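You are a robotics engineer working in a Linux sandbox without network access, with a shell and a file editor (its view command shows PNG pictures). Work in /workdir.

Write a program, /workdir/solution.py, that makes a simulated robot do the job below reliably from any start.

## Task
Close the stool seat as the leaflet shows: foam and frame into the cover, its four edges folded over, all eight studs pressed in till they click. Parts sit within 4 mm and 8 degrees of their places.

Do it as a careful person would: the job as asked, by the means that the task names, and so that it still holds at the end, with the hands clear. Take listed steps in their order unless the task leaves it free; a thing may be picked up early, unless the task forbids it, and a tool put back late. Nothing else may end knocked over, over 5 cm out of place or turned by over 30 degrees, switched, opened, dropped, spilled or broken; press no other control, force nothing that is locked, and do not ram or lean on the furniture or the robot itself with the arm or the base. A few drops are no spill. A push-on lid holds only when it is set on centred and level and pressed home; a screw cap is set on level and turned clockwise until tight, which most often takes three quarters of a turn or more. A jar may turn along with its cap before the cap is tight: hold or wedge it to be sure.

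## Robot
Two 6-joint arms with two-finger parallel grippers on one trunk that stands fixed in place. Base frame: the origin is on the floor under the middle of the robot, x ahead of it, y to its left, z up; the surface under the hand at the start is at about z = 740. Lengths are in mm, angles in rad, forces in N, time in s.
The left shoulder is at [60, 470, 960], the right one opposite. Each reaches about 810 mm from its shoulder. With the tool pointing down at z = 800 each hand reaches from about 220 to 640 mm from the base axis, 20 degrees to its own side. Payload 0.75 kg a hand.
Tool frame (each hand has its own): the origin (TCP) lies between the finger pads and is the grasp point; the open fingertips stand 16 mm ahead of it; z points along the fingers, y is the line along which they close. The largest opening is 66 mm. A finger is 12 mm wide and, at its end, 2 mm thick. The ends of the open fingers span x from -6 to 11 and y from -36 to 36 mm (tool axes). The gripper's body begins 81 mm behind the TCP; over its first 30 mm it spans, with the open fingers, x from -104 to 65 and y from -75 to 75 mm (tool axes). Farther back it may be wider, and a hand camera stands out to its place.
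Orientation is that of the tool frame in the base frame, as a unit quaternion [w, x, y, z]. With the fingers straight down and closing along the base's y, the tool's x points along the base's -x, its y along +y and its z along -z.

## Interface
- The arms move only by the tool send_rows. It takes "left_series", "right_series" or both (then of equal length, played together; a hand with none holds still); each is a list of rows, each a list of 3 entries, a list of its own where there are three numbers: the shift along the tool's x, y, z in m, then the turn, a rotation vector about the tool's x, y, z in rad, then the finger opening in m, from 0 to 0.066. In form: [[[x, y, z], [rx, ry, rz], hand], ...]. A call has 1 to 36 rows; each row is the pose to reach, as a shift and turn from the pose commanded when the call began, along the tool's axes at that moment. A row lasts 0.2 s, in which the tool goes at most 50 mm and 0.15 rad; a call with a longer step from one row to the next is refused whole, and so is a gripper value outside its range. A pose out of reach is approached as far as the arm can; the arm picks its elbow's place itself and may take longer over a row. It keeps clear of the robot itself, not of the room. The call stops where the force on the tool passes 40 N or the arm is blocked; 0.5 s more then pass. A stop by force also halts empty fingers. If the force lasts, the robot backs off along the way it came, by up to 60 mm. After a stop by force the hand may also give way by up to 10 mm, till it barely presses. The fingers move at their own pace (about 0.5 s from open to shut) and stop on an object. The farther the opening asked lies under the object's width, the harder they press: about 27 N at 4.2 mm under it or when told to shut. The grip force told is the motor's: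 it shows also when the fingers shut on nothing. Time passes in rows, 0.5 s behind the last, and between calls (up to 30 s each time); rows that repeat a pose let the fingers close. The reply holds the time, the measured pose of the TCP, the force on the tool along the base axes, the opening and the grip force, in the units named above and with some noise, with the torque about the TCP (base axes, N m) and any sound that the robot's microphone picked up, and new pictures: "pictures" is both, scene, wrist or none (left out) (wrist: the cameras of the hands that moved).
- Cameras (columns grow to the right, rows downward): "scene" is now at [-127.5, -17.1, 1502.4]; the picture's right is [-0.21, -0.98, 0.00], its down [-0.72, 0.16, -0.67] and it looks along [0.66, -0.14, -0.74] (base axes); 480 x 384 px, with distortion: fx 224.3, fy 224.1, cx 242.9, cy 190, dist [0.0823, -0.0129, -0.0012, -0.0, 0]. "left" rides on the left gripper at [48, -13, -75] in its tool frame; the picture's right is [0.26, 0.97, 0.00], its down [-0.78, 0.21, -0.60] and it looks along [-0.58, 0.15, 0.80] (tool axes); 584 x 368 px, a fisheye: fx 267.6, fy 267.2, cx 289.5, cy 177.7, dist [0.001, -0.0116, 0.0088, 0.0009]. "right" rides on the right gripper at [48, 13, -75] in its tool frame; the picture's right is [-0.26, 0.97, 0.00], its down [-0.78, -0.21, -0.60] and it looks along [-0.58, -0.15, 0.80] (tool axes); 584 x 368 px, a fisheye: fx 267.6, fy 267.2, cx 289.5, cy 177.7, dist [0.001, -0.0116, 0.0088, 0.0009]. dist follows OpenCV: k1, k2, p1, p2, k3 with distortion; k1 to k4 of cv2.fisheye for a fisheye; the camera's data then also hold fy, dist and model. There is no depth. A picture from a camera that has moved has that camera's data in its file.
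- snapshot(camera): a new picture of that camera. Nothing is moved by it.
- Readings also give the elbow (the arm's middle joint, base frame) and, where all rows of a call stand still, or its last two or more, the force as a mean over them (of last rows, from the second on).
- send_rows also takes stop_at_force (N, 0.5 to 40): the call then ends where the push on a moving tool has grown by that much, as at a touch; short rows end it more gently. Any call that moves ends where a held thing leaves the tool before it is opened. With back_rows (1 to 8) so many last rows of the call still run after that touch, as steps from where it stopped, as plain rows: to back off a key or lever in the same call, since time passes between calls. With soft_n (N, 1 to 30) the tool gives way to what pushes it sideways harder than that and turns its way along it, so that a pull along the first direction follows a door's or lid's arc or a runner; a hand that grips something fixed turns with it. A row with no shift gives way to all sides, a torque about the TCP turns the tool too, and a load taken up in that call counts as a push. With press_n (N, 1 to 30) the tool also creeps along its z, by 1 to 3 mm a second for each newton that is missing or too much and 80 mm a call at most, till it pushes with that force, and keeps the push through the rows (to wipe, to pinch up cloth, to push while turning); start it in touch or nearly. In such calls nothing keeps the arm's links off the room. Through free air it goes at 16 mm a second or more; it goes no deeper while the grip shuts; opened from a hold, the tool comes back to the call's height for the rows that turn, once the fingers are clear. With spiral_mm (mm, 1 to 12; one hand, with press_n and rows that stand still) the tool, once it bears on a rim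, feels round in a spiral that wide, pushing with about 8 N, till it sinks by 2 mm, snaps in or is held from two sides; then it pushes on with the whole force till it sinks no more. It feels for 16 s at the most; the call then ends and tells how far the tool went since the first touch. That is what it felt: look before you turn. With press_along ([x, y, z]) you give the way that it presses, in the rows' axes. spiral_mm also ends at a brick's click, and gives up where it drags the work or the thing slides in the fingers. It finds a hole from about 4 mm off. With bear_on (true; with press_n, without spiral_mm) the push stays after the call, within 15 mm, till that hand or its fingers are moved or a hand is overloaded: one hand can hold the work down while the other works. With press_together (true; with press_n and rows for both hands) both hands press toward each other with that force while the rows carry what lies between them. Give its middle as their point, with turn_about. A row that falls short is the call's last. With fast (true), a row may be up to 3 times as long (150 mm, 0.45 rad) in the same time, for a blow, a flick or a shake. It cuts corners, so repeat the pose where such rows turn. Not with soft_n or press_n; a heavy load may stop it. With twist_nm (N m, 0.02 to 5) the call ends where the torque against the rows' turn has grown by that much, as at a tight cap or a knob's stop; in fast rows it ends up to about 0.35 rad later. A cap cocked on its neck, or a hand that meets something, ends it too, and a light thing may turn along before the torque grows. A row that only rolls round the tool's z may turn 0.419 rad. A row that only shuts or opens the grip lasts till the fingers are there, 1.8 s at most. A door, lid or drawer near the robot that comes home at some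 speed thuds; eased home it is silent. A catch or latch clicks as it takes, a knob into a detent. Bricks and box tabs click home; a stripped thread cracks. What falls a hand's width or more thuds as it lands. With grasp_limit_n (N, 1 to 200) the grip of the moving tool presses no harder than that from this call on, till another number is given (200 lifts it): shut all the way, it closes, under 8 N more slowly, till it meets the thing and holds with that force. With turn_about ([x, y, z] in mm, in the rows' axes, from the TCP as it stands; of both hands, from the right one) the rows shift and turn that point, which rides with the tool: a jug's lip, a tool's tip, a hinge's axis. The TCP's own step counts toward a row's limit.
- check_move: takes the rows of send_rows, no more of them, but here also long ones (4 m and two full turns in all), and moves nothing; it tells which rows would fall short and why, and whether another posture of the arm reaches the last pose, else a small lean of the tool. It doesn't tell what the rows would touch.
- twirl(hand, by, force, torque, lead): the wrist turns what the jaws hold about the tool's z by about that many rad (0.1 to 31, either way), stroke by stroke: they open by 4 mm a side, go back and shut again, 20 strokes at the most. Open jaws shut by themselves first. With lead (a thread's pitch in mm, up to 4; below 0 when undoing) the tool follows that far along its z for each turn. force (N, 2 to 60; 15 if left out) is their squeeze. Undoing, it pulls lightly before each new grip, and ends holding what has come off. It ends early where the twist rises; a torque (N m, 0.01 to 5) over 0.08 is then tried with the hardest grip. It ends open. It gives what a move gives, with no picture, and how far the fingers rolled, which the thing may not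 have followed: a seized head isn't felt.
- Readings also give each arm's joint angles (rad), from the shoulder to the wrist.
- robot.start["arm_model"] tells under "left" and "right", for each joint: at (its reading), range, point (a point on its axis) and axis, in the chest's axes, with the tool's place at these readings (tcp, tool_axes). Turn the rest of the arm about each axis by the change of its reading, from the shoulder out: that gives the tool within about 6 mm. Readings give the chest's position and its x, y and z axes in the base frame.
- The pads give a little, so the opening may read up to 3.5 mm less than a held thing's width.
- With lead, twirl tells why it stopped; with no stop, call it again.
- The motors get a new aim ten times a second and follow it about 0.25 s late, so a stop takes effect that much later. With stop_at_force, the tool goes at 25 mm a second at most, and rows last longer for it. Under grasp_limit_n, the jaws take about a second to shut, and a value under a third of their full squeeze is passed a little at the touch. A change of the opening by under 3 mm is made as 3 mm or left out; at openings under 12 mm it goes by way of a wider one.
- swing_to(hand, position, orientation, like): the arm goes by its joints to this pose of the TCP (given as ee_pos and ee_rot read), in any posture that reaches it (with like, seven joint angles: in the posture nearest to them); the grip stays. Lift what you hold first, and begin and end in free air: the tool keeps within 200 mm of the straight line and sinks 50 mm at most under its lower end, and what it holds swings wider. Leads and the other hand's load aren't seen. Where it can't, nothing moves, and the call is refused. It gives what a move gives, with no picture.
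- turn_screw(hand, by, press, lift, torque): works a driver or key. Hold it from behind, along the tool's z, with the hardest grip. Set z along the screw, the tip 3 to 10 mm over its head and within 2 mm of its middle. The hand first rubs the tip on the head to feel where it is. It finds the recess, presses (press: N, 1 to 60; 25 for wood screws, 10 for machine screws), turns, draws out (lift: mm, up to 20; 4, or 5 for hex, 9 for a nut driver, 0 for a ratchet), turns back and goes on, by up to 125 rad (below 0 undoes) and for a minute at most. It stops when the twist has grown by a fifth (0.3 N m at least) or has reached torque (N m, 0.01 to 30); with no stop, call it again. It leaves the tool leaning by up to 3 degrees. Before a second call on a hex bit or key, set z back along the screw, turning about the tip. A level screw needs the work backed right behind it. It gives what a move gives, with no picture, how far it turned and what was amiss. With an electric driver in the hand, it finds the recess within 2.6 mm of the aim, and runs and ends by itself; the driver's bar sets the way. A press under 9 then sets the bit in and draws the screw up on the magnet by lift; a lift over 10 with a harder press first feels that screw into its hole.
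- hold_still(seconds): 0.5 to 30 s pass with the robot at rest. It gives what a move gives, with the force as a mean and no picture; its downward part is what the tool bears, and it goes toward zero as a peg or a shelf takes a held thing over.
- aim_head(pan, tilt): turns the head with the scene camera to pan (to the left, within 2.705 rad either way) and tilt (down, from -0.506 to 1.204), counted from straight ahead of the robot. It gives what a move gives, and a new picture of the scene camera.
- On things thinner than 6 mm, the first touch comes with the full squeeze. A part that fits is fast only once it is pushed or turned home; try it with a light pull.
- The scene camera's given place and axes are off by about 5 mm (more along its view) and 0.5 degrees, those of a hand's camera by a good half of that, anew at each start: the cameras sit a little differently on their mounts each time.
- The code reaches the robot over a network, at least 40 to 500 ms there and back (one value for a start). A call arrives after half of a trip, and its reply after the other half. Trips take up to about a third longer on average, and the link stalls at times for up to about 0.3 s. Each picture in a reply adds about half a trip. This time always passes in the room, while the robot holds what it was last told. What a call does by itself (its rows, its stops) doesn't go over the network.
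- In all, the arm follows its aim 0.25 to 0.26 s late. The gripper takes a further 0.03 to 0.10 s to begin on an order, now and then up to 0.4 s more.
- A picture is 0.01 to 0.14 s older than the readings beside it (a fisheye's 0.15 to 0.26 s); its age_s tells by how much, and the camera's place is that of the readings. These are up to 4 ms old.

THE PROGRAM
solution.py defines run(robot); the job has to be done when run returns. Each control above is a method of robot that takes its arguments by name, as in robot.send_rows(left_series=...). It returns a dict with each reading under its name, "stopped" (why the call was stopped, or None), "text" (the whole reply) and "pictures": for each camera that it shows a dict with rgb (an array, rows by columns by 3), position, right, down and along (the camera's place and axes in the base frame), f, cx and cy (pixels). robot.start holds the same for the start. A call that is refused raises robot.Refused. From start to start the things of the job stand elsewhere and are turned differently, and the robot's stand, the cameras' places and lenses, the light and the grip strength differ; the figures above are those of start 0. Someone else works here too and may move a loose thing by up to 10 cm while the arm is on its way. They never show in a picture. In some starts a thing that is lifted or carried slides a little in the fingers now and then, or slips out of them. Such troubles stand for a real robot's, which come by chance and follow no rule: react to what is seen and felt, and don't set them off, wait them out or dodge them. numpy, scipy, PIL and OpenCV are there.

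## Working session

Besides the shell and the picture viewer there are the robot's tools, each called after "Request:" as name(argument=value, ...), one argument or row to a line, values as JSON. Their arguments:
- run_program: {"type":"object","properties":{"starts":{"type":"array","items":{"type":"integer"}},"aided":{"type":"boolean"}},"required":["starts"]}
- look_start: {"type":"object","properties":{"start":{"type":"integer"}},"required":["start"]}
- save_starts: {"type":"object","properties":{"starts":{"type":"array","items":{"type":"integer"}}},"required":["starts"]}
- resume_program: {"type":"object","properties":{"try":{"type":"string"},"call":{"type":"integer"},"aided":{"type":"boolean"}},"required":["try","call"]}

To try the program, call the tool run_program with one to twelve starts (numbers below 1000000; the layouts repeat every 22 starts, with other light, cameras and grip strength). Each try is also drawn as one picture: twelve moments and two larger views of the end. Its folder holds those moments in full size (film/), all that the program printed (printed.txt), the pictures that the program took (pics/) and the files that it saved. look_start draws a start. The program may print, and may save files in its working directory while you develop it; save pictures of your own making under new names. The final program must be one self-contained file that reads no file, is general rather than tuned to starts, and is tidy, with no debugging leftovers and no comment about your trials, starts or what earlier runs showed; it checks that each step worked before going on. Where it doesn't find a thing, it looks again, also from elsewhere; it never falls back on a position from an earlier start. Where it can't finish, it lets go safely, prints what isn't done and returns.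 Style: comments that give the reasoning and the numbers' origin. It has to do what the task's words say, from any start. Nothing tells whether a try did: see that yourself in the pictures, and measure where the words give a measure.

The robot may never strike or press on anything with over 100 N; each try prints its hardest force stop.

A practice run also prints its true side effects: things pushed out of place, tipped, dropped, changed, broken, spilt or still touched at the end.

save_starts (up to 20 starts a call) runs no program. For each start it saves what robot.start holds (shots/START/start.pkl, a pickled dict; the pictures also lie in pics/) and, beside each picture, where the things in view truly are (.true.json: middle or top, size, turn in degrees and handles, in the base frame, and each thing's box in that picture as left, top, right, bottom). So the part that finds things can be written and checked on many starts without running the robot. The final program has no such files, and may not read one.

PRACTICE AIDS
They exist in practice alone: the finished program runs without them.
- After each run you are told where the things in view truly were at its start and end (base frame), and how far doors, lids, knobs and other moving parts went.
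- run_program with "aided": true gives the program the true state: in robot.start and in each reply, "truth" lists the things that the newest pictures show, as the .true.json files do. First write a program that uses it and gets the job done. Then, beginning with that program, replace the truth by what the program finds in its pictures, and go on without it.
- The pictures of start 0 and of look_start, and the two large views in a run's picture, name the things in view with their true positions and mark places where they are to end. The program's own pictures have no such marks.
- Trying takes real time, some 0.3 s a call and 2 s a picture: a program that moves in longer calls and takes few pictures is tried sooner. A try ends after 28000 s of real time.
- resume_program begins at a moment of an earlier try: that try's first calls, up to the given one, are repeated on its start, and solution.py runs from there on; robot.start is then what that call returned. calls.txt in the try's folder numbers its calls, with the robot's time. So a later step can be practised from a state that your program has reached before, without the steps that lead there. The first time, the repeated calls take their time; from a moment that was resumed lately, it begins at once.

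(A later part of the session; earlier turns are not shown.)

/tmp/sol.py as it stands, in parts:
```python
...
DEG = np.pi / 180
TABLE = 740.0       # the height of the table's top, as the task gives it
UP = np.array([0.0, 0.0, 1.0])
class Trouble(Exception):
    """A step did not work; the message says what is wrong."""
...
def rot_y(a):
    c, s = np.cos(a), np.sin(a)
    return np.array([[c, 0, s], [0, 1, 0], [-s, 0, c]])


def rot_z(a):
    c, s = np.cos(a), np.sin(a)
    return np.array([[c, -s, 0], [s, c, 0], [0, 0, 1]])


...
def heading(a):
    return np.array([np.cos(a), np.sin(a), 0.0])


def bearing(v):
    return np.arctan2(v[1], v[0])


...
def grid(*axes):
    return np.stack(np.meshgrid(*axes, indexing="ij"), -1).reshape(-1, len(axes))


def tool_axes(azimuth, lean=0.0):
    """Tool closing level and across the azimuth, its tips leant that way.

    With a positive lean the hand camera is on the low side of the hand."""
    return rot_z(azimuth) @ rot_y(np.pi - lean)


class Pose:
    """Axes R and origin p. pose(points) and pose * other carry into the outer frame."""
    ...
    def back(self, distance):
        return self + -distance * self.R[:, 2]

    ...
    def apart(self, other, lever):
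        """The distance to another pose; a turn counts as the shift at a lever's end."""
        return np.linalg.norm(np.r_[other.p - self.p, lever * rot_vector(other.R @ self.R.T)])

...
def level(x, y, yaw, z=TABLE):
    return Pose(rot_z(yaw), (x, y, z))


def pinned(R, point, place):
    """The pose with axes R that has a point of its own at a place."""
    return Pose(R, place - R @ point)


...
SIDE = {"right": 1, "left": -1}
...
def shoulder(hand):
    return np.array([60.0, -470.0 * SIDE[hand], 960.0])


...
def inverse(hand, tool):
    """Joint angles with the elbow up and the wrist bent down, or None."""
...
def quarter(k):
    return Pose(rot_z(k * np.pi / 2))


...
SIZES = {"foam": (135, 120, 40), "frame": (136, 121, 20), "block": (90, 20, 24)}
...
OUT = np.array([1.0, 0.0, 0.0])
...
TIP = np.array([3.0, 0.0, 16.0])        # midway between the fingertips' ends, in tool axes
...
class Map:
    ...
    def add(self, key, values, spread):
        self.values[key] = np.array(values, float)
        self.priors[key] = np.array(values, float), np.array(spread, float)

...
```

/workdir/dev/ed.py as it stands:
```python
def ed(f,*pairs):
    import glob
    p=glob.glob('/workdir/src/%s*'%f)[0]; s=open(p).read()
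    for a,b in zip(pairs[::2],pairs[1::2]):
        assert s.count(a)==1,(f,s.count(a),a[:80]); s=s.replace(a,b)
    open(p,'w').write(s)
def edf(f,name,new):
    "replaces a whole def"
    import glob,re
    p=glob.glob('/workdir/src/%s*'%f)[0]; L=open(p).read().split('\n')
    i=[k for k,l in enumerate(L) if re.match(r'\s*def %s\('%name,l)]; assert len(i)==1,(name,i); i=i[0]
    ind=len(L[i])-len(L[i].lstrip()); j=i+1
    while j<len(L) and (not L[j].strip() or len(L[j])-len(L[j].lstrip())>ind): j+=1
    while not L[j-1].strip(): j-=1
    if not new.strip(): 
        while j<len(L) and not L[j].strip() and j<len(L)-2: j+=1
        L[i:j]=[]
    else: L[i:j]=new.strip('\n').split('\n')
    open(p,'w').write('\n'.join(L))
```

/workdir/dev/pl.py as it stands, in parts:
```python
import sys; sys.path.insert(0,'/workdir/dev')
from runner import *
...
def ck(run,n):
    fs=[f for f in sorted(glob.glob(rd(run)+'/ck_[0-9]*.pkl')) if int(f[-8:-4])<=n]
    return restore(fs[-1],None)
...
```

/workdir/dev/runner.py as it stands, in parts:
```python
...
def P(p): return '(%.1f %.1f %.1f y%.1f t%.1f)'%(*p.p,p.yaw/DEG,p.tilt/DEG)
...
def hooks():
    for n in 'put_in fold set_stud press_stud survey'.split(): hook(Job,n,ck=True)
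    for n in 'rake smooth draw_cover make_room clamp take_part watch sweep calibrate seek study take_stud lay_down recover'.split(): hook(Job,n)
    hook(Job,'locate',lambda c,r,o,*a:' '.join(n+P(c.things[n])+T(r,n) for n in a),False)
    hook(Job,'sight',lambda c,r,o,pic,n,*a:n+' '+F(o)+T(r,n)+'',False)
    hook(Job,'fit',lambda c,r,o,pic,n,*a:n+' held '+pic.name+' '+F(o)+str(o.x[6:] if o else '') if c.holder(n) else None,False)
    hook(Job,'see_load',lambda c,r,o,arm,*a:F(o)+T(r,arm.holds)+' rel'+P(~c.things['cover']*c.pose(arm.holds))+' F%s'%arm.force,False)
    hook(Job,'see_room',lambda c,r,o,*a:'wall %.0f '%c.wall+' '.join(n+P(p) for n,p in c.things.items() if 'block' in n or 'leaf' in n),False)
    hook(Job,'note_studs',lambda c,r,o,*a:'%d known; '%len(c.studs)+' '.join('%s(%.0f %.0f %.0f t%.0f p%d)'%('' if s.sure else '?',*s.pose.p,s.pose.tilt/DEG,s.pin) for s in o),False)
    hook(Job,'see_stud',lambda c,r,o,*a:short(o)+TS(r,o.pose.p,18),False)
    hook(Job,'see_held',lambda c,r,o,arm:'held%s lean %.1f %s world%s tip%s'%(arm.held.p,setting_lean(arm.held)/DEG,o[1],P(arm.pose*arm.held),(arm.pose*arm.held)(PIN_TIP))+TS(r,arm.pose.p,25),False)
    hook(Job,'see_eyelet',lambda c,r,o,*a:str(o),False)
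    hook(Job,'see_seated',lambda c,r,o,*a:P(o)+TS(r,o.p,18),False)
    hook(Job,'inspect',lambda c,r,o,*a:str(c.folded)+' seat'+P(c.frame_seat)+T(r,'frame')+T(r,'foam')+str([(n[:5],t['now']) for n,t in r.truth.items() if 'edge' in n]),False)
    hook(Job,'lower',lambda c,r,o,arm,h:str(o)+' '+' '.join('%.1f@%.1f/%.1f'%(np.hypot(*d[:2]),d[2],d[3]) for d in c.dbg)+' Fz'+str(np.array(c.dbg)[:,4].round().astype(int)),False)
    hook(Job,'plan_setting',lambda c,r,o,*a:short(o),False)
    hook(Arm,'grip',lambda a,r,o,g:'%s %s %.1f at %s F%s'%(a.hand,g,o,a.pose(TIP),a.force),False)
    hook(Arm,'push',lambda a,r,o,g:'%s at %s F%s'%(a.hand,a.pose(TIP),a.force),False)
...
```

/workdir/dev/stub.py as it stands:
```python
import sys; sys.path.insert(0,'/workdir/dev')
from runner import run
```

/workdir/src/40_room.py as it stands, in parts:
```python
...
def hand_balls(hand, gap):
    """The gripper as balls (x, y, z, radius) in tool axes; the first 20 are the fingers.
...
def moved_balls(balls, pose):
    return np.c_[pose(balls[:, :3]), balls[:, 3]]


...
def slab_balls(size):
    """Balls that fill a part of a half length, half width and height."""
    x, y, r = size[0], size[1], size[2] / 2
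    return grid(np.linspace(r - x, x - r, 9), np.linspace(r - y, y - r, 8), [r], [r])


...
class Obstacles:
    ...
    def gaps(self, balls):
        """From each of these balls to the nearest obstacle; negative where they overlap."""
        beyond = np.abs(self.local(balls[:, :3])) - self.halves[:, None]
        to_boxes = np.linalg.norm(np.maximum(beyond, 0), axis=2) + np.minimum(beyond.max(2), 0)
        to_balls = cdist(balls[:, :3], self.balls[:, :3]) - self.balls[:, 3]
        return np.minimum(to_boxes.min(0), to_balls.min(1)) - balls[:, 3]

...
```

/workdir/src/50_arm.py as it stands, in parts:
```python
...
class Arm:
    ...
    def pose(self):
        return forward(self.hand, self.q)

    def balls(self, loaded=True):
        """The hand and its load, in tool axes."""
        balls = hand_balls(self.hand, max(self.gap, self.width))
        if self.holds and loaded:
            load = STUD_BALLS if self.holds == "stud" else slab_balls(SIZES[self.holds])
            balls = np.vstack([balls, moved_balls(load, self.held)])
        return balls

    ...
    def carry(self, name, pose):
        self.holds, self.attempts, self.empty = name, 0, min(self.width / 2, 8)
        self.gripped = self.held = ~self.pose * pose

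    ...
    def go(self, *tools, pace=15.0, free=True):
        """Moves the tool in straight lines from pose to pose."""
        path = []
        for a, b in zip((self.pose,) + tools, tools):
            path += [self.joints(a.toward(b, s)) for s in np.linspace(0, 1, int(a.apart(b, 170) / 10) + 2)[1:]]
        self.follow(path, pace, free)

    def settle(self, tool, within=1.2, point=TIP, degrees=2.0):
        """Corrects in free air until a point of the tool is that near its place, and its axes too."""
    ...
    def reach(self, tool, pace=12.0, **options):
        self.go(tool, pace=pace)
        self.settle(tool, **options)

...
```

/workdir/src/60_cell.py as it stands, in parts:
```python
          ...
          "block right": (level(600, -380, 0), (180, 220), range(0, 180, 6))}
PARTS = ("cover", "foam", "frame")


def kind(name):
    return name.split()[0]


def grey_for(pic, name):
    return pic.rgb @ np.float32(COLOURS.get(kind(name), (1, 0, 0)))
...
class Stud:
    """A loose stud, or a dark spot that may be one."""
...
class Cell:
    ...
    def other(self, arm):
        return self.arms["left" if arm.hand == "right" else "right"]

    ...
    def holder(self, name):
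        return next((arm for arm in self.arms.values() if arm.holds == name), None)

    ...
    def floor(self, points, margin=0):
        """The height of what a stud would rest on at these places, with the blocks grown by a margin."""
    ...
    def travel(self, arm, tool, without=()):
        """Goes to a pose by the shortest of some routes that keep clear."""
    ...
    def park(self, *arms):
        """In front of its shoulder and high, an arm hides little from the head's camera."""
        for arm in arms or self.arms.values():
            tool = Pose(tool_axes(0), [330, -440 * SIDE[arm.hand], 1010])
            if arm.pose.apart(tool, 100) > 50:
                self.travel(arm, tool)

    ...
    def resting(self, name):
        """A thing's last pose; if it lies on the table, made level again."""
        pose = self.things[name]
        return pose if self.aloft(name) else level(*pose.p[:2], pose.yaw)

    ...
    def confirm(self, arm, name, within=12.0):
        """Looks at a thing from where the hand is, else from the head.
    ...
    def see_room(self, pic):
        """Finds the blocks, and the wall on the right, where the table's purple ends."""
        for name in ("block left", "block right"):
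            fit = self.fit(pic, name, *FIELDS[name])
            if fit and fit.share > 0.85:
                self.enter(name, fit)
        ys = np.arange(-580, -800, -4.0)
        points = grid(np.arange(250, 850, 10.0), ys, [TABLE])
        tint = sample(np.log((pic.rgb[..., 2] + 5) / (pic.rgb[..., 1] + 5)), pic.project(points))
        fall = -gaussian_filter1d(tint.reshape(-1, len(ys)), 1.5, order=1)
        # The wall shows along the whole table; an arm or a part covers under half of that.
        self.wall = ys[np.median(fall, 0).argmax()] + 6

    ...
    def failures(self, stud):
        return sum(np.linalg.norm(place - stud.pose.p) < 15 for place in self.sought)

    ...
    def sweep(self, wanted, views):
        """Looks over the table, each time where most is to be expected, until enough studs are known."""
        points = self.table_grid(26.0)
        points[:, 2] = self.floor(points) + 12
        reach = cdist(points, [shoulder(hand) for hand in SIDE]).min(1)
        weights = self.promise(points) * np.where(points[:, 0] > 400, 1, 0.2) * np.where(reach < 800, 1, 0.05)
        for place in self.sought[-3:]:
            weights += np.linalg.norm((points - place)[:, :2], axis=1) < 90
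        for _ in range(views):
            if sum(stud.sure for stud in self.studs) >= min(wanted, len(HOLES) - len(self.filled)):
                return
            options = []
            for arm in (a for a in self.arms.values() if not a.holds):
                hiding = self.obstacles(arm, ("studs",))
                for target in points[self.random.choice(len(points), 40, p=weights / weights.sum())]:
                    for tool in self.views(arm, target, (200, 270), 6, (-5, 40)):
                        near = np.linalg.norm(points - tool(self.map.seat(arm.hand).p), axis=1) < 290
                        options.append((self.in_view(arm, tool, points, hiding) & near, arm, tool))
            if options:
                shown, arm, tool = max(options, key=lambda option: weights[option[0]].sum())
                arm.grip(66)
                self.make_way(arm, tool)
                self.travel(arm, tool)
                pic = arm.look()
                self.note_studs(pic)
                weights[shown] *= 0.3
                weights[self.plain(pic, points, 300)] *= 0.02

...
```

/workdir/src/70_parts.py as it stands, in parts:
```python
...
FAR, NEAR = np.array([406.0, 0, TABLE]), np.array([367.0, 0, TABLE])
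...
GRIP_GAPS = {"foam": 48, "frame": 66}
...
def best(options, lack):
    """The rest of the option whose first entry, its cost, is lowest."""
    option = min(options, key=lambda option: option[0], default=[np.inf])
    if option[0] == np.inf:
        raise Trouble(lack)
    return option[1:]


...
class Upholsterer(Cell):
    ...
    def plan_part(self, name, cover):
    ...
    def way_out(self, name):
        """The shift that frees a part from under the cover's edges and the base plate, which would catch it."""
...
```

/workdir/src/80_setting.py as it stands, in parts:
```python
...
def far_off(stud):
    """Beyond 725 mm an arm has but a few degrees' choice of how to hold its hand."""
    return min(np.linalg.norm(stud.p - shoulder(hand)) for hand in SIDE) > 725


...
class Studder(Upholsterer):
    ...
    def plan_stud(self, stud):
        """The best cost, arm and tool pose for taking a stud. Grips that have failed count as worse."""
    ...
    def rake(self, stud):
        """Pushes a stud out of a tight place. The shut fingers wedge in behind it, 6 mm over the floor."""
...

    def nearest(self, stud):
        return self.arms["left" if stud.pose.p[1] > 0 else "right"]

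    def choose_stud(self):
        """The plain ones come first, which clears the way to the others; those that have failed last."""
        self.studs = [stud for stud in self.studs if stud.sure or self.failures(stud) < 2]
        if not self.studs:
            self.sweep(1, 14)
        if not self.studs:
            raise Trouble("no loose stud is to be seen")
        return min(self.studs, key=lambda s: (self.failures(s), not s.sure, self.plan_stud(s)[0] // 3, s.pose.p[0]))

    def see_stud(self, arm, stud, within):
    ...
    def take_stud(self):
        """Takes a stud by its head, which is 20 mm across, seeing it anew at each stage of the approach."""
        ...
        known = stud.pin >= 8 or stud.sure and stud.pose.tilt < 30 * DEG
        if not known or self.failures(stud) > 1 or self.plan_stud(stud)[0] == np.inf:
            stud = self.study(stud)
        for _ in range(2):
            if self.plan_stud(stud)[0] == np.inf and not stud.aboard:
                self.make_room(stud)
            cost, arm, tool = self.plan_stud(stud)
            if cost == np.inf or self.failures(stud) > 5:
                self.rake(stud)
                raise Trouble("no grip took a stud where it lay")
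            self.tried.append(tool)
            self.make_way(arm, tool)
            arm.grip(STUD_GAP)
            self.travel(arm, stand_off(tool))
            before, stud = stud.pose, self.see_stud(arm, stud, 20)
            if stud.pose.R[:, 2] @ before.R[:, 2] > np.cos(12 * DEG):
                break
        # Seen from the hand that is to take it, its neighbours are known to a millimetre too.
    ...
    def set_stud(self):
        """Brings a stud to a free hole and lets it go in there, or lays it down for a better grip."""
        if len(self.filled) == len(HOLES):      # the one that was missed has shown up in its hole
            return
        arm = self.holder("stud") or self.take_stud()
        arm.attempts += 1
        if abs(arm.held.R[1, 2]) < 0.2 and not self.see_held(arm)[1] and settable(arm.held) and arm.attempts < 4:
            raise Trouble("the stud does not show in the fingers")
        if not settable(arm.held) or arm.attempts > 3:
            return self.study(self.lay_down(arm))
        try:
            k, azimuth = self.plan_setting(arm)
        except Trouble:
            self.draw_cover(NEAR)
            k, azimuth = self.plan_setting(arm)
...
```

View /workdir/view/a.png

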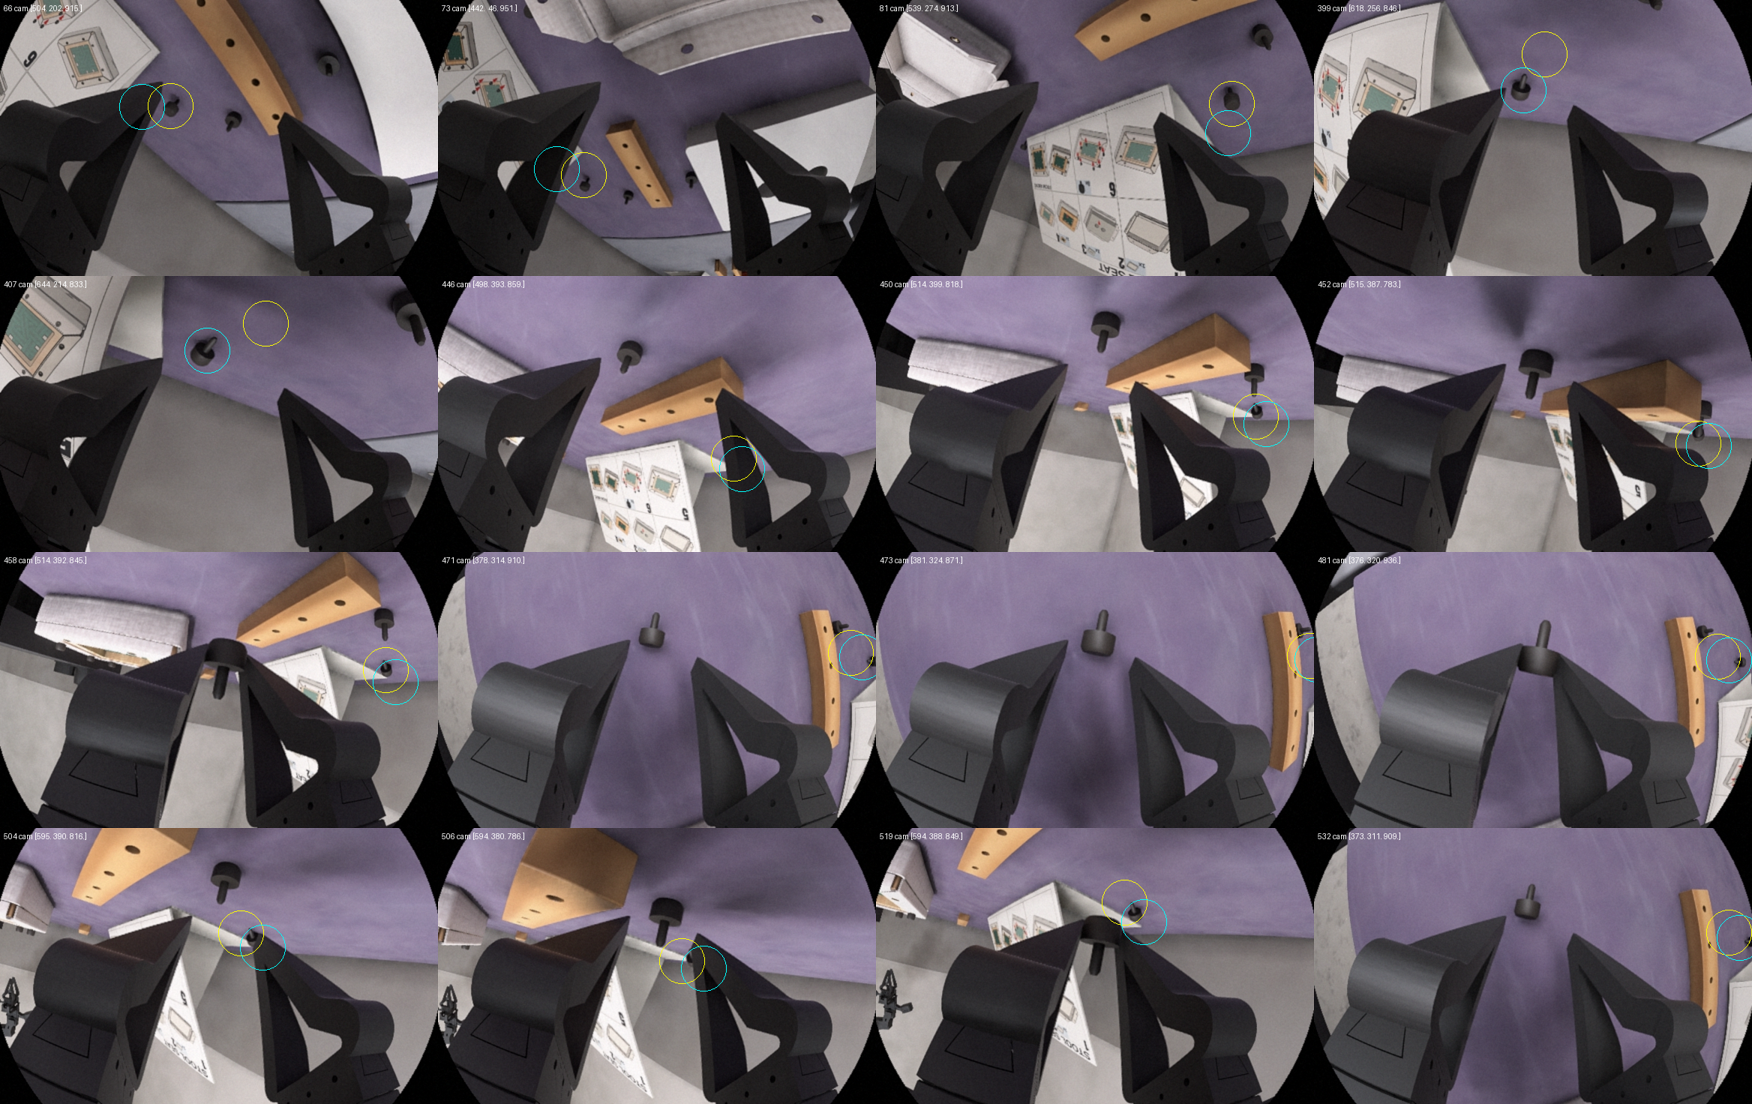

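```bash
cd /workdir && cat src/25_shapes.py; sed -n 1,260p src/70_parts.py
```

```text
# ---------------------------------------------------------------- the parts
# All sizes are measured in the hand cameras' pictures. A part's own x runs along
# its longer side, and its origin lies under its middle.

RIM = 49.0                      # height of the cover's wall, where the edges hinge
HINGE = (141.0, 126.0)          # of the short (0, 2) and the long edges (1, 3)
OPEN = 134 * DEG                # an edge as it lies at first
SEATS = {"foam": 4.0, "frame": 44.0}    # the heights at which they lie in the cover
FRAME_TOP, SEAT_TOP = 64.0, 68.0        # the frame's upper face, and a folded edge's
WINDOW = (81.0, 71.0)           # half the frame's opening; the webbing is at its bottom
SIZES = {"foam": (135, 120, 40), "frame": (136, 121, 20), "block": (90, 20, 24)}
HOLES = np.array([(x * a, y * b, 0.0) for x, y in ((70, 102), (117, 58)) for b in (1, -1) for a in (1, -1)])
EDGE_HOLES = (4, 6), (0, 1), (5, 7), (2, 3)
OUT = np.array([1.0, 0.0, 0.0])
INSIDE = 4                      # the part number of what is not outline; the edges have 0 to 3

FOAM = joined([rectangle(SIZES["foam"], 40, 1, 14), joined([hole([x, 0, 40], 23, 32) for x in (37, -37)], INSIDE)])
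FRAME_MIDDLE = joined([rectangle(WINDOW, 20, -1, 8)] + [hole(c + 20 * UP, 3.4, 8) for c in HOLES], INSIDE)
FRAME = joined([rectangle(SIZES["frame"], 20, 1, 10), FRAME_MIDDLE])
EYELET, EYELET_HOLE = (hole([0, 0, 0], radius, 40) for radius in (7.25, 4.7))
BLOCK = rectangle(SIZES["block"], 24, 1, 3)
# The leaflet is an A3 board that leans back by 30 degrees; its origin is under its front edge.
LEAFLET = joined([line([2, -210, 4], [2, 210, 4], -OUT, step=12),
                  line([150, -210, 261], [150, 210, 261], OUT, step=12),
                  line([2, 210, 4], [150, 210, 261], [0, 1, 0], step=14),
                  line([2, -210, 4], [150, -210, 261], [0, -1, 0], step=14)])
OUTLINES = {"foam": FOAM, "frame": FRAME, "block": BLOCK, "leaflet": LEAFLET}
# Weights of red, green and blue: wood is red against the table, but less blue than the cover.
COLOURS = {"cover": (0.33, 0, 0.67), "block": (1.2, 0, -0.8), "eyelet": (-1, 0, 2)}


def frame_shifted(points, part, x, y, turn):
    return np.where((part == INSIDE)[:, None], level(x, y, turn, 0)(points), points)


def squashed(points, part, share):
    return points * [1 - share, 1, 1]


def edge_outline(k, folded):
    """Cover edge k: it rises 14 mm from the hinge, then runs 41.5 mm inward."""
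    half, spacing = ((84.7, 58), (99.8, 70))[k % 2]
    if folded:      # its upper face with the eyelets' dark rings, and its fold against the table
        z = SEAT_TOP - RIM
        parts = [line([-39, -half, z], [-39, half, z], -OUT, step=8),
                 line([-1, -half - 22, z - 0.7], [-1, half + 22, z - 0.7], OUT, -OUT, step=10)]
        parts += [hole([-24, s * spacing, z + 0.2], 7.25, 16) for s in (1, -1)]
    else:           # its lower face with the mitres and the eyelets' holes
        parts = [line([-41.5, -half, 13.9], [-41.5, half, 13.9], -OUT, -UP)]
        for s in (1, -1):
            parts += [line([-41.5, s * half, 13.9], [-15.5, s * (half + 26), 13.9], [-1, s, 0], -UP, 4),
                      hole([-26.4, s * spacing, 13.9], 4.9, 10, -UP)]
    return joined(parts, k).moved(quarter(k) * Pose(rot_y(0 if folded else OPEN), [HINGE[k % 2], 0, RIM]))


# The fingers' shape is measured in the hand cameras' pictures too.

def finger_outline(gap):
    """The three edges by which the hand camera sees each fingertip, in tool axes."""
    parts = []
    for s in (1, -1):
        far, near, outer = ([x, s * (gap / 2 + y), 16] for x, y in ((-1.7, 0), (7.8, 0), (7.8, 2.3)))
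        parts += [line(far, np.add(far, [-10.7, s * 2.9, -30]), [0, s, 0], -UP, 2.6, 4.5),
                  line(far, near, [0, s, -0.2], -UP, 1.5, 1.5),
                  line(outer, np.add(outer, [5.2, s * 10.5, -25]), [-1, 0, -0.5], -UP, 2.2, 4)]
    return joined(parts)


def finger_hulls(gap):
    """Corners of each finger's blade and of its root, in tool axes."""
    blade = [(x, y, 16) for x in (-1.7, 7.8) for y in (0, 2.3)]
    heel = [(x, y, -44) for x in (-23.2, 20.3) for y in (5.9, 27.4)]
    root = [(x, y, z) for x in (-24, 26) for y in (6, 44) for z in (-42, -74)]
    return [(np.array(hull, float) + [0, gap / 2, 0]) * [1, s, 1]
            for hull in (blade + heel, root) for s in (1, -1)]


TIP = np.array([3.0, 0.0, 16.0])        # midway between the fingertips' ends, in tool axes
PINCH = np.array([3.0, 0.0, 12.0])      # where they take a stud's head


# ---------------------------------------------------------------- foam, frame and edges

# The cover's working places, midway between the arms. At the far one a finger has room
# between its front edge and the base plate; at the near one each arm reaches all of it.
FAR, NEAR = np.array([406.0, 0, TABLE]), np.array([367.0, 0, TABLE])
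# What the cover is drawn by as it fills: its wall, the foam's holes, the frame's window.
# Each has the height of the fingertips, then the reach from the middle and the
# fingers' gap towards a short side and towards a long one.
HANDLES = [(34, (138, 66), (123, 66)), (26, (57, 20), (22, 66)), (52, (81, 66), (71, 66))]
GRIP_GAPS = {"foam": 48, "frame": 66}
# The fingertips' way round a hinge (outward, up): in under the edge, over the top, down onto it.
FOLD = [(47, 1), (41, 9), (33, 20), (24, 28), (13, 32), (-3, 32), (-15, 27), (-22, 20), (-25, 15)]


def best(options, lack):
    """The rest of the option whose first entry, its cost, is lowest."""
    option = min(options, key=lambda option: option[0], default=[np.inf])
    if option[0] == np.inf:
        raise Trouble(lack)
    return option[1:]


def part_grips(name):
    """Costs and tool poses, in the part's axes, for taking it."""
    if name == "foam":      # by the bridge between its two holes, half way down
        for k, lean in itertools.product((1, 3), range(10, 41, 6)):
            R = tool_axes(0, lean * DEG)
            yield ((lean - 22) / 25) ** 2, quarter(k) * pinned(R, TIP, [0.3 * lean, 0, 21])
    else:                   # by the middle of a rail, with the tips above the cover's wall
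        for k, way, lean in itertools.product(range(4), (1, -1), (0, 15, -15)):
            middle = (SIZES["frame"][k % 2] + WINDOW[k % 2]) / 2
            R = tool_axes(way * 90 * DEG, lean * DEG)
            yield abs(lean) / 20 + (k % 2 == 0), quarter(k) * pinned(R, TIP, [middle, 0, 8])


def seat(cover, name, half_turns):
    return cover * Pose(p=SEATS[name] * UP) * quarter(2 * half_turns)


class Upholsterer(Cell):
    """Puts foam and frame into the cover and folds its edges."""

    # ------------------------------------------------------------ moving the cover

    def room_toward(self, goal):
        """The shift (cover's axes) that slides the cover nearest to a place without its meeting a thing.

        Falling short in x counts threefold, since that decides what the arms can reach.
        A stud is pushed along only where the cover would else stay far off."""
        cover, wall = self.resting("cover"), rectangle(HINGE, 15, 1, 0).points
        margins = np.where(np.abs(wall[:, 1]) < 45, 45, 8)      # room for the fingers at the short edges
        wall = cover(wall)
        aboard = [stud for stud in self.studs if stud.aboard]
        skipped = ("cover", "table", "trunk", *aboard, *self.arms.values(), *(a.holds for a in self.arms.values()))
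        firm, loose = (self.obstacles(without=skipped + more) for more in (("studs",), ()))

        def meets(obstacles, shift):
            corner = shift * ([1, 0, 0] if shift[0] < -20 else [0, 1, 0])       # as draw_cover goes
            spare = [obstacles.gaps(np.c_[wall + s, margins]).min()
                     for s in (0, corner / 2, corner, (corner + shift) / 2, shift)]
            return min(spare) < min(0, spare[0] - 2)

        way, options = (goal - cover.p) * [1, 1, 0], []
        way[0] = max(way[0], PLATE + 15 - wall[:, 0].min())
        aside = np.r_[way[1] + np.arange(-40, 41, 10), np.linspace(0, way[1], 6)]
        for x, y in grid(np.linspace(1, 0, 7) * way[0], aside):
            shift = np.array([x, y, 0])
            if not meets(firm, shift):
                options.append((np.abs(way - shift) @ [3, 1, 0] + 60 * meets(loose, shift), shift))
        return best(options, "the cover is hemmed in")[0] @ cover.R

    def plan_draw(self, k, way):
        """The arm, its pose against the cover's side k, and how far along the way it can lead that."""
        height, *sides = HANDLES[len(self.inside)]
        (inner, gap), side, options = sides[k % 2], self.things["cover"] * quarter(k), []
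        for arm in (a for a in self.arms.values() if not a.holds):
            obstacles, balls = self.obstacles(arm, (self.other(arm),)), hand_balls(arm.hand, gap)[20:]
            for lean, roll, part in itertools.product(range(-10, 36, 5), (0, np.pi), np.arange(way, 8, -15)):
                # A finger reaches 5 beyond its tip's middle, and widens at 20 degrees.
                out = inner - 5 - 13 * np.tan(max(20 - lean, 0) * DEG)
                hook = pinned(tool_axes(0, lean * DEG) @ rot_z(roll), TIP, [out, 0, height])
                tools = [side * (hook + shift) for shift in ([-12, 0, 60], [-12, 0, 0], [part, 0, 0])]
                options.append((self.cost(arm, tools, balls, obstacles) + abs(lean - 20) / 30 + (way - part) / 5,
                                arm, hook, gap, part))
        return best(options, "no arm can slide the cover")

    def draw_cover(self, goal):
        """Slides the cover towards a place, by two fingertips against one of its inner sides after another."""
        for _ in range(5):
            x, y, _ = self.room_toward(goal)
            if abs(x) < 15 and abs(y) < 9:
                return
            k = 1 + 2 * (y < 0) if abs(x) < 15 or y * self.things["cover"].R[0, 1] < -20 else 2 * (x < 0)
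            try:
                arm, hook, gap, way = self.plan_draw(k, abs((x, y)[k % 2]))
            except Trouble:
                return      # the next step will tell whether it is near enough
            self.park(self.other(arm))
            arm.grip(gap)
            self.travel(arm, self.things["cover"] * quarter(k) * (hook + [-12, 0, 60]))
            self.confirm(arm, "cover")
            side = self.things["cover"] * quarter(k)
            arm.reach(side * (hook + [-12, 0, 25]), 8)
            arm.go(side * (hook + [-12, 0, 0]), pace=5)
            # Fingertips 66 mm apart can also turn it square, by some 0.15 degrees a millimetre.
            turn = np.clip(90 * DEG - self.things["cover"].yaw, -way * gap / 26000, way * gap / 26000)
            side *= level(way, 0, turn, 0)
            arm.drive(side * hook, 5)
            self.things["cover"] = side * quarter(-k)
            arm.go(side * (hook + [-10, 0, 2]), side * (hook + [-10, 0, 60]), pace=8, free=False)
            self.park(arm)
            self.locate("cover")

    # ------------------------------------------------------------ foam and frame

    def seat_cost(self, arm, name, grip, cover):
        """The cost of laying a part into a cover with this grip, and the half turn that goes with it."""
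        obstacles = self.obstacles(arm, ("cover", name, self.other(arm)))
        balls = hand_balls(arm.hand, GRIP_GAPS[name])
        return min((self.cost(arm, [seat(cover, name, k) * grip + z * UP for z in (0, 100)], balls, obstacles), k)
                   for k in (0, 1))

    def plan_part(self, name, cover):
        part, options = self.things[name], []
        for arm in self.arms.values():
            obstacles, balls = self.obstacles(arm, (name, self.other(arm))), hand_balls(arm.hand, GRIP_GAPS[name])
            for cost, grip in part_grips(name):
                tools = [part * grip, (part * grip).back(70), part * grip + 100 * UP]
                cost += min(self.cost(arm, tools, balls, obstacles, 10, 3),
                            self.cost(arm, tools, balls, obstacles, 5, -4) + 10)    # the open edges give way
                if cost < np.inf:
                    options.append((cost + self.seat_cost(arm, name, grip, cover)[0], arm, grip))
        return best(options, "no grip takes the %s into the cover" % name)

    def take_part(self, name):
        """Grips a part after two looks from ever nearer, checks the gap and lifts it over the open edges."""
        try:
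            arm, grip = self.plan_part(name, self.things["cover"])
        except Trouble:
            arm, grip = self.plan_part(name, Pose(self.things["cover"].R, FAR))
        self.park(self.other(arm))
        arm.grip(GRIP_GAPS[name])
        self.travel(arm, (self.things[name] * grip).back(70))
        self.confirm(arm, name)
        arm.reach((self.things[name] * grip).back(32))
        self.confirm(arm, name, 6)
        tool = self.things[name] * grip
        arm.reach(tool.back(22), 6)
        arm.go(tool, pace=6)
        low, high = (10, 32) if name == "foam" else (45, 58)    # the bridge gives, the rail does not
        if not low < arm.grip(0) < high:
            raise Trouble("the fingers missed the %s" % name)
        arm.carry(name, self.things[name])
        self.handled.add(name)
        arm.go(tool + 3 * UP, tool + (self.way_out(name) + 3 * UP), pace=5, free=False)
        arm.go(arm.pose + 105 * UP, pace=12)
        return arm

    def set_aside(self, arm):
        """Sets a part down on free table, near where it was taken but out of the cover's way."""
        name, obstacles, options = arm.holds, self.obstacles(arm, ("table",)), []
        for x, y, k in grid(range(340, 501, 40), range(-480, 481, 40), range(4)):
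            place = level(x, y, self.things[name].yaw + k * 90 * DEG)
            tool = place * ~arm.held
            options.append((self.cost(arm, [tool, tool + 100 * UP], arm.balls(), obstacles)
                            + place.apart(self.things[name], 100) / 20 + max(360 - abs(y), 0) / 10, tool))
        tool, = best(options, "no place to put the %s down" % name)
        self.travel(arm, tool + 100 * UP)
        arm.go(tool + 15 * UP)
        arm.go(tool, pace=4, free=False)
        self.things[name] = self.pose(name)
        arm.grip(GRIP_GAPS[name])
        arm.go(tool.back(60), pace=8, free=False)

    def way_out(self, name):
        """The shift that frees a part from under the cover's edges and the base plate, which would catch it."""
        if self.aloft(name):
            return np.zeros(3)
        part, cover = self.things[name], self.things["cover"]
        apart = (~cover)(part.p)[:2] / HINGE
        away = cover.R[:, np.abs(apart).argmax()] * np.sign(apart[np.abs(apart).argmax()]) * [1, 1, 0]
        rim = part(rectangle(SIZES[name], 0, 1, 0).points)
        for distance in range(0, 80, 5):        # the open edges stand out by 40 mm
            shift = distance * away
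            shift[0] = max(shift[0], PLATE + 18 - rim[:, 0].min())
            if (np.abs((~cover)(rim + shift)[:, :2]) - HINGE).max(1).min() > 48:
                break
        return shift

    def watch(self, watcher, name):
        """Brings the free hand to where it sees most of the cover and of the part over it, steeply."""
        middle, eye = self.things["cover"](60 * UP), self.map.seat(watcher.hand).p
        points = [self.pose(n)(self.outline(n).points[::3] + UP) for n in ("cover", name)]
        hiding = self.obstacles(watcher, ("cover", name))
        options = [(-np.prod([self.in_view(watcher, tool, p, hiding).mean() for p in points])
                    * unit(tool(eye) - middle)[2] ** 2, tool)
                   for tool in self.views(watcher, middle, (280, 420), 900, (-10, 30), 50)]
        watcher.grip(66)
        self.travel(watcher, *best(options, "no place to watch from"))

    def see_load(self, arm, watcher, span):
        """Sees the cover and the held part in one picture, so that the arms' errors drop out."""
        pic = watcher.look()
        if not self.sight(pic, "cover", span):
            raise Trouble("the cover is not where it was")
        if arm.holds == "frame":
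            fit = self.fit(pic, "frame", self.pose("frame"), (span, span), range(-6, 7, 3), 1.5)
            if not fit:
                raise Trouble("the frame does not show in the hand")
        else:
            # White on white, only the foam's holes and its near side show. That will
            # do, since it can slide and tip between the fingers but not move across them.
            foam, outline = arm.pose * arm.gripped, self.outline("foam")
            near = (((~foam)(pic.camera.p) - outline.points) * outline.darker).sum(1) > 0
            shown = ~self.obstacles(watcher, ("foam",)).hide(pic.camera.p, foam(outline.points + UP))
            fit = Fit(pic, grey_for(pic, "foam"), outline.only(shown & (near | (outline.part == INSIDE))), foam,
                      (10, 6, 4, 2, 2), [1.5, 3, 3], [3, 0.4, 0.4], warp=squashed, play=[0.03])
        arm.held = ~arm.pose * fit.pose
        return fit

    def put_in(self, name):
        """One hand lays a part into the cover, steered by the other hand's camera.

        The walls leave it a few millimetres a side, less than the two arms' errors."""
        if name not in self.handled:
            self.locate(name, "cover")
        elif not self.holder(name):
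            self.sight(self.seek(name), "cover", 30)
            if self.seated(name):       # it has fallen right into its place
                return self.leave_in(name)
        if not (self.holder(name) or self.aloft(name) or self.inside):
            self.draw_cover(FAR)
        arm = self.holder(name) or self.take_part(name)
        watcher = self.other(arm)
        if self.seat_cost(arm, name, ~arm.held, self.things["cover"])[0] == np.inf:
            self.draw_cover(FAR)
        cost, half_turns = self.seat_cost(arm, name, ~arm.held, self.things["cover"])
        if cost == np.inf:      # with both hands free, it can be slid from anywhere
            self.set_aside(arm)
            self.draw_cover(FAR)
            raise Trouble("the cover is out of the %s arm's reach" % arm.hand)

        def over(height):
            """The tool's pose with the part's underside that high in the cover's axes."""
            return seat(self.things["cover"], name, half_turns) * ~arm.held + (height - SEATS[name]) * UP

        self.park(watcher)
        self.travel(arm, over(104))
        self.watch(watcher, name)
        self.see_load(arm, watcher, 30)
        for height in (78, RIM + 8, RIM + 8, RIM + 8):      # over the open edges, then just over the wall
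            arm.reach(over(height), 6, point=arm.held.p, within=1, degrees=0.6)
            self.see_load(arm, watcher, 8)
            if height == RIM + 8 and (over(height) * arm.held).apart(self.pose(name), 120) < 2:
                break
        arm.go(over(SEATS[name] - 2), pace=4, free=False)
        self.see_load(arm, watcher, 8)
        if not self.seated(name):
            raise Trouble("the %s has not gone right into the cover" % name)
        self.park(watcher)
```

```bash
cd /workdir/dev && cat > /tmp/e4.py <<'EOF'
import sys; sys.path.insert(0,'/workdir/dev')
from ed import *
ed('50','slab_balls(SIZES[self.holds])','slab_balls(SIZES[kind(self.holds)])')
ed('60','''PARTS = ("cover", "foam", "frame")


def kind(name):
    return name.split()[0]
''','''PARTS = ("cover", "foam", "frame")
BLOCKS = ("block left", "block right")
''','''        for name in ("block left", "block right"):
''','''        for name in BLOCKS:
''','np.where(reach < 800, 1, 0.05)','np.where(reach < 850, 1, 0.05)')
ed('25','''def frame_shifted(''','''def kind(name):
    return name.split()[0]


def frame_shifted(''')
ed('70','GRIP_GAPS = {"foam": 48, "frame": 66}','''GRIP_GAPS = {"foam": 48, "frame": 66, "block": 66}
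HELD_GAPS = {"foam": (10, 32), "frame": (45, 58), "block": (35, 43)}    # the foam's bridge gives, wood does not''')
edf('70','take_part','''
    def pick(self, arm, name, grip):
        """Grips a thing after two looks from ever nearer, and checks the gap. Gives the tool's pose."""
        self.park(self.other(arm))
        arm.grip(GRIP_GAPS[kind(name)])
        self.travel(arm, (self.things[name] * grip).back(70))
        self.confirm(arm, name)
        arm.reach((self.things[name] * grip).back(32))
        self.confirm(arm, name, 6)
        tool = self.things[name] * grip
        arm.reach(tool.back(22), 6)
        arm.go(tool, pace=6)
        low, high = HELD_GAPS[kind(name)]
        if not low < arm.grip(0) < high:
            raise Trouble("the fingers missed the %s" % kind(name))
        arm.carry(name, self.things[name])
        return tool

    def take_part(self, name):
        """Takes a part and lifts it over the open edges."""
        try:
            arm, grip = self.plan_part(name, self.things["cover"])
        except Trouble:
            arm, grip = self.plan_part(name, Pose(self.things["cover"].R, FAR))
        tool = self.pick(arm, name, grip)
        self.handled.add(name)
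        arm.go(tool + 3 * UP, tool + (self.way_out(name) + 3 * UP), pace=5, free=False)
        arm.go(arm.pose + 105 * UP, pace=12)
        return arm
''')
edf('70','set_aside','''
    def set_aside(self, arm):
        """Sets a block back in its place, or a part on free table near its own but out of the cover's way."""
        name, obstacles, options = arm.holds, self.obstacles(arm, ("table",)), []
        old = self.resting(name)
        if name in BLOCKS:
            places = [(0, old + shift) for shift in grid(*[range(-24, 25, 12)] * 2, [0])]
        else:
            places = [(max(360 - abs(y), 0) / 10, level(x, y, old.yaw + k * 90 * DEG))
                      for x, y, k in grid(range(340, 501, 40), range(-480, 481, 40), range(4))]
        for cost, place in places:
            tool = place * ~arm.held
            options.append((cost + place.apart(old, 100) / 20
                            + self.cost(arm, [tool, tool + 100 * UP], arm.balls(), obstacles), tool))
        tool, = best(options, "no place to put the %s down" % kind(name))
        self.travel(arm, tool + 100 * UP)
        arm.go(tool + 15 * UP)
        arm.go(tool, pace=4, free=False)
        self.things[name] = self.pose(name)
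        arm.grip(GRIP_GAPS[kind(name)])
        arm.go(tool.back(60), pace=8, free=False)
''')
ed('80','''    def nearest(self, stud):
''','''    def plan_fetch(self, arm, stud):
        """A block, a grip near its end, and the tool's poses as the other end comes down on a stud and drags it."""
        spot, options = np.r_[stud.pose.p[:2], TABLE + 3], []
        outward, length = (spot - shoulder(arm.hand))[:2], SIZES["block"][0]
        drag = np.linalg.norm(outward) - 650        # from there it can be taken in any pose
        for name, k, lean, end in itertools.product(self.things.keys() & BLOCKS, (0, 2), range(30, 56, 5), (45, 65)):
            grip = pinned(tool_axes(0, lean * DEG), TIP, [-end, 0, 7])
            tool, around = self.things[name] * quarter(k) * grip, self.obstacles(arm, (name, self.other(arm)))
            cost = self.cost(arm, [tool, tool.back(70), tool + 100 * UP], hand_balls(arm.hand, 66), around, 8, 2)
            if cost == np.inf:
                continue
            around = self.obstacles(arm, (name, stud, "table", self.other(arm)))
            balls = np.vstack([hand_balls(arm.hand, 40), moved_balls(slab_balls(SIZES["block"]), ~grip)])
            for turn, tilt, beyond in itertools.product(range(-30, 31, 10), (10, 15, 20), (45, 35, 25, 15)):
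                way = heading(bearing(outward) + turn * DEG)
                down = pinned(rot_z(bearing(way)) @ rot_y(tilt * DEG), length * OUT, spot + beyond * way) * grip
                tools = [down + 45 * UP, down, down + -drag * way]
                options.append((cost + self.cost(arm, tools, balls, around, 4) + abs(turn) / 15 + end / 20
                                - tilt / 5 - beyond / 8, name, quarter(k) * grip, tools))
        return best(options, "a stud is out of reach")

    def fetch(self, stud):
        """Draws a far stud nearer with one of the blocks, which adds 130 mm to the arm's reach."""
        arm = self.nearest(stud)
        name, grip, (above, down, drawn) = self.plan_fetch(arm, stud)
        arm.go(self.pick(arm, name, grip) + 100 * UP, pace=10, free=False)
        self.travel(arm, above)
        arm.settle(above, 2)
        arm.go(down, drawn, pace=3, free=False)
        stud.pose += drawn.p - down.p
        stud.sure, stud.pin = False, 0
        arm.go(drawn + 60 * UP, pace=8, free=False)
        self.set_aside(arm)

    def nearest(self, stud):
''','''                self.rake(stud)
''','''                (self.fetch if far_off(stud.pose) else self.rake)(stud)
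''','''        return min(self.studs, key=lambda s: (self.failures(s), not s.sure, self.plan_stud(s)[0] // 3, s.pose.p[0]))
''','''        return min(self.studs, key=lambda stud: (self.failures(stud), not stud.sure,
                                                 np.floor(self.plan_stud(stud)[0] / 3), stud.pose.p[0]))
''','''            return
        arm = self.holder("stud") or self.take_stud()
''','''            return
        for arm in filter(None, map(self.holder, BLOCKS)):
            self.set_aside(arm)
        arm = self.holder("stud") or self.take_stud()
''')
EOF
python3 /tmp/e4.py && awk 'length>120' ../src/*.py; grep -n "GRIP_GAPS" ../src/*.py; cat > t_fetch.py <<'EOF'
from pl import *
import time
def lying(x,y,yaw,tilt=90,h=10): return Stud(Pose(rot_z(yaw*DEG)@rot_y(tilt*DEG),[x,y,TABLE+h]),True,16)
for run in sys.argv[1:]:
    c=ck(run,500); print(run,{k:P(v) for k,v in c.things.items()}, c.wall)
    for a in c.arms.values():
        a.holds=None; a.read=inverse(a.hand,Pose(tool_axes(0), [330, -440 * SIDE[a.hand], 1010]))
    t=time.time(); n=0
    for r in (750,780,810):
        row=''
        for h,bs in (('left',range(0,-42,-4)),('right',range(40,-12,-4))):
            for b in bs:
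                s=lying(*(shoulder(h)+r*heading(b*DEG))[:2],0); c.studs=[s]
                if c.nearest(s).hand!=h or s.pose.p[0]>845 or c.obstacles(without=('studs','table')).gaps(np.r_[s.pose.p,10][None])[0]<0: row+=' '; continue
                n+=1
                try:
                    name,grip,tools=c.plan_fetch(c.arms[h],s); bar=tools[1]*~grip; row+=str(int(round(bar.tilt/DEG/5)))
                except Trouble: row+='.'
            row+='|'
        print(r,row)
    print((time.time()-t)/n)
EOF
python3 t_fetch.py 068_start83
```

```text
../src/70_parts.py:10:GRIP_GAPS = {"foam": 48, "frame": 66, "block": 66}
../src/70_parts.py:120:        balls = hand_balls(arm.hand, GRIP_GAPS[name])
../src/70_parts.py:127:            obstacles, balls = self.obstacles(arm, (name, self.other(arm))), hand_balls(arm.hand, GRIP_GAPS[name])
../src/70_parts.py:139:        arm.grip(GRIP_GAPS[kind(name)])
../src/70_parts.py:183:        arm.grip(GRIP_GAPS[kind(name)])
068_start83 {'cover': '(371.4 -1.9 740.2 y88.6 t0.0)', 'leaflet': '(679.2 -44.7 739.9 y-3.1 t0.0)', 'block left': '(596.6 229.9 739.9 y84.1 t0.2)', 'block right': '(588.3 -418.6 740.4 y89.3 t0.2)'} -678.0
750 444444.. . | . ..  333333|
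780 444444...  |  ..   222222|
810     33 ..  |  .          |
0.3789903402328491
```

```bash
cd /workdir && cp dev/stub.py solution.py && sed -i "s/for n in 'rake smooth/for n in 'fetch set_aside rake smooth/" dev/runner.py && cat dev/exp.py && cat dev/lib.py
```

```text
def experiment(robot):
    c=Job(robot); robot.cell=c
    try: c.run()
    except Trouble as e:
        print('GIVING UP',e); c.give_up()
    print('snaps',c.fastened(),'clicked',c.clicked)
# dev helper: loads the program's parts into one namespace
import glob,pickle,json,sys
for _f in sorted(glob.glob('/workdir/src/*.py')): exec(compile(open(_f).read(),_f,'exec'))
np.set_printoptions(precision=2,suppress=True,linewidth=170)
def save(n,im): cv2.imwrite(n,np.ascontiguousarray(np.clip(im,0,255).astype(np.uint8)[...,::-1]))
def zoom(im,k): return cv2.resize(np.clip(im,0,255).astype(np.uint8),None,fx=k,fy=k,interpolation=cv2.INTER_CUBIC)
def tile(ims,cols):
    h=max(i.shape[0] for i in ims);w=max(i.shape[1] for i in ims)
    W=np.zeros((h*((len(ims)+cols-1)//cols),w*min(cols,len(ims)),3),np.uint8)
    for k,i in enumerate(ims): W[h*(k//cols):h*(k//cols)+i.shape[0],w*(k%cols):w*(k%cols)+i.shape[1]]=np.clip(i,0,255)
    return W
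def dots(im,uv,k,col,r=1):
    for u in np.reshape(uv,(-1,2)):
        if np.abs(u).max()<5000: cv2.circle(im,tuple(int(round(v)) for v in ((u+.5)*k-.5)*16),r*16,col,-1,cv2.LINE_AA,4)
def scatter(x,y,col=None,size=(520,400),title=''):
    x,y=np.asarray(x,float),np.asarray(y,float); im=np.full((size[1],size[0],3),255,np.uint8)
    lo=np.array([x.min(),y.min()]); hi=np.array([x.max(),y.max()])+1e-9
    P=lambda a,b:(int(45+(a-lo[0])/(hi[0]-lo[0])*(size[0]-60)),int(size[1]-25-(b-lo[1])/(hi[1]-lo[1])*(size[1]-45)))
    for t in np.linspace(0,1,5):
        a,b=lo+t*(hi-lo); cv2.line(im,P(a,lo[1]),P(a,hi[1]),(220,)*3); cv2.line(im,P(lo[0],b),P(hi[0],b),(220,)*3)
        cv2.putText(im,'%.3g'%a,(P(a,0)[0]-15,size[1]-8),0,.4,(0,0,0)); cv2.putText(im,'%.3g'%b,(0,P(0,b)[1]),0,.4,(0,0,0))
    col=np.zeros(len(x)) if col is None else np.asarray(col,float); col=(col-col.min())/(np.ptp(col)+1e-9)
    for a,b,k in zip(x,y,col): cv2.circle(im,P(a,b),2,(int(255*k),0,int(255*(1-k))),-1)
    cv2.putText(im,title,(60,14),0,.5,(0,0,0)); return im
```

Request:
run_program(
  starts=[215],
  aided=true,
)

```text
start 215: the program ran to its end; ended at 1474 s after 712 calls; force stops 1, the hardest at 40 N; side effects: none; picture: runs/075_start215/film.png
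truly, at the start (base frame, mm): sewn seat cover middle [393.0, -86.0, 764.0], turned -93.0 degrees; cored foam cushion middle [376.0, 311.0, 760.0], turned -1.0 degrees; webbed stool frame middle [399.0, -381.0, 750.0], turned -4.0 degrees; seat stud middle [532.0, 281.0, 754.0], turned 28.0 degrees; seat stud middle [594.0, -541.0, 754.0], turned 13.0 degrees; seat stud middle [749.0, -305.0, 754.0], turned 87.0 degrees; seat stud middle [681.0, -281.0, 754.0], turned 63.0 degrees; seat stud middle [579.0, -253.0, 754.0], turned -41.0 degrees; notched rail middle [468.0, 735.0, 764.0], turned -90.0 degrees; long cleat middle [403.0, 822.0, 746.0], turned -90.0 degrees; right cover edge middle [384.0, -247.0, 790.0], turned to 132.0 degrees (shut 0.0, open 140.0); front cover edge middle [248.0, -79.0, 790.0], turned to 132.0 degrees (shut 0.0, open 140.0); back cover edge middle [538.0, -94.0, 790.0], turned to 132.0 degrees (shut 0.0, open 140.0); stud block middle [596.0, -410.0, 752.0], turned -90.0 degrees
truly, at the end (base frame, mm): sewn seat cover middle [370.0, 6.0, 764.0], turned -89.0 degrees; cored foam cushion middle [371.0, 5.0, 764.0], turned -89.0 degrees; webbed stool frame middle [370.0, 7.0, 794.0], turned 91.0 degrees; seat stud middle [470.0, 79.0, 806.0], turned -108.0 degrees; seat stud middle [430.0, -109.0, 806.0], turned 25.0 degrees; seat stud middle [426.0, 125.0, 806.0], turned 133.0 degrees; seat stud middle [310.0, 123.0, 806.0], turned 4.0 degrees; seat stud middle [269.0, -65.0, 806.0], turned 90.0 degrees; seat stud middle [267.0, 75.0, 806.0], turned 169.0 degrees; seat stud middle [473.0, -61.0, 806.0], turned 75.0 degrees; seat stud middle [314.0, -111.0, 806.0], turned -7.0 degrees; stud block middle [596.0, -410.0, 752.0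], turned -90.0 degrees; right cover edge middle [372.0, -122.0, 803.0], turned to -0.0 degrees (shut 0.0, open 140.0); left cover edge middle [367.0, 134.0, 803.0], turned to -0.0 degrees (shut 0.0, open 140.0); notched rail middle [468.0, 735.0, 764.0], turned -90.0 degrees; stud block middle [594.0, 238.0, 752.0], turned -96.0 degrees
truly, parts that move: right cover edge turns from 0 (shut) to 140 (open) degrees: 132 at the start, -0 to 132.7 on the way, -0 at the end; front cover edge turns from 0 (shut) to 140 (open) degrees: 132 at the start, -0 to 132.3 on the way, -0 at the end; back cover edge turns from 0 (shut) to 140 (open) degrees: 132 at the start, -0 to 132.5 on the way, -0 at the end; left cover edge turns from 0 (shut) to 140 (open) degrees: 132 at the start, -0 to 132.6 on the way, -0 at the end
pressing a stud: the left arm was stopped: stopped in row 2 (left hand): the force on the tool passed its limit at 40 N (the readings are from after the stop); the commanded pose is now the measured one
snaps 8 clicked {0, 1, 2, 3, 4, 5, 6, 7}
calls 712 pics 130 real 1633 s cpu 69
```

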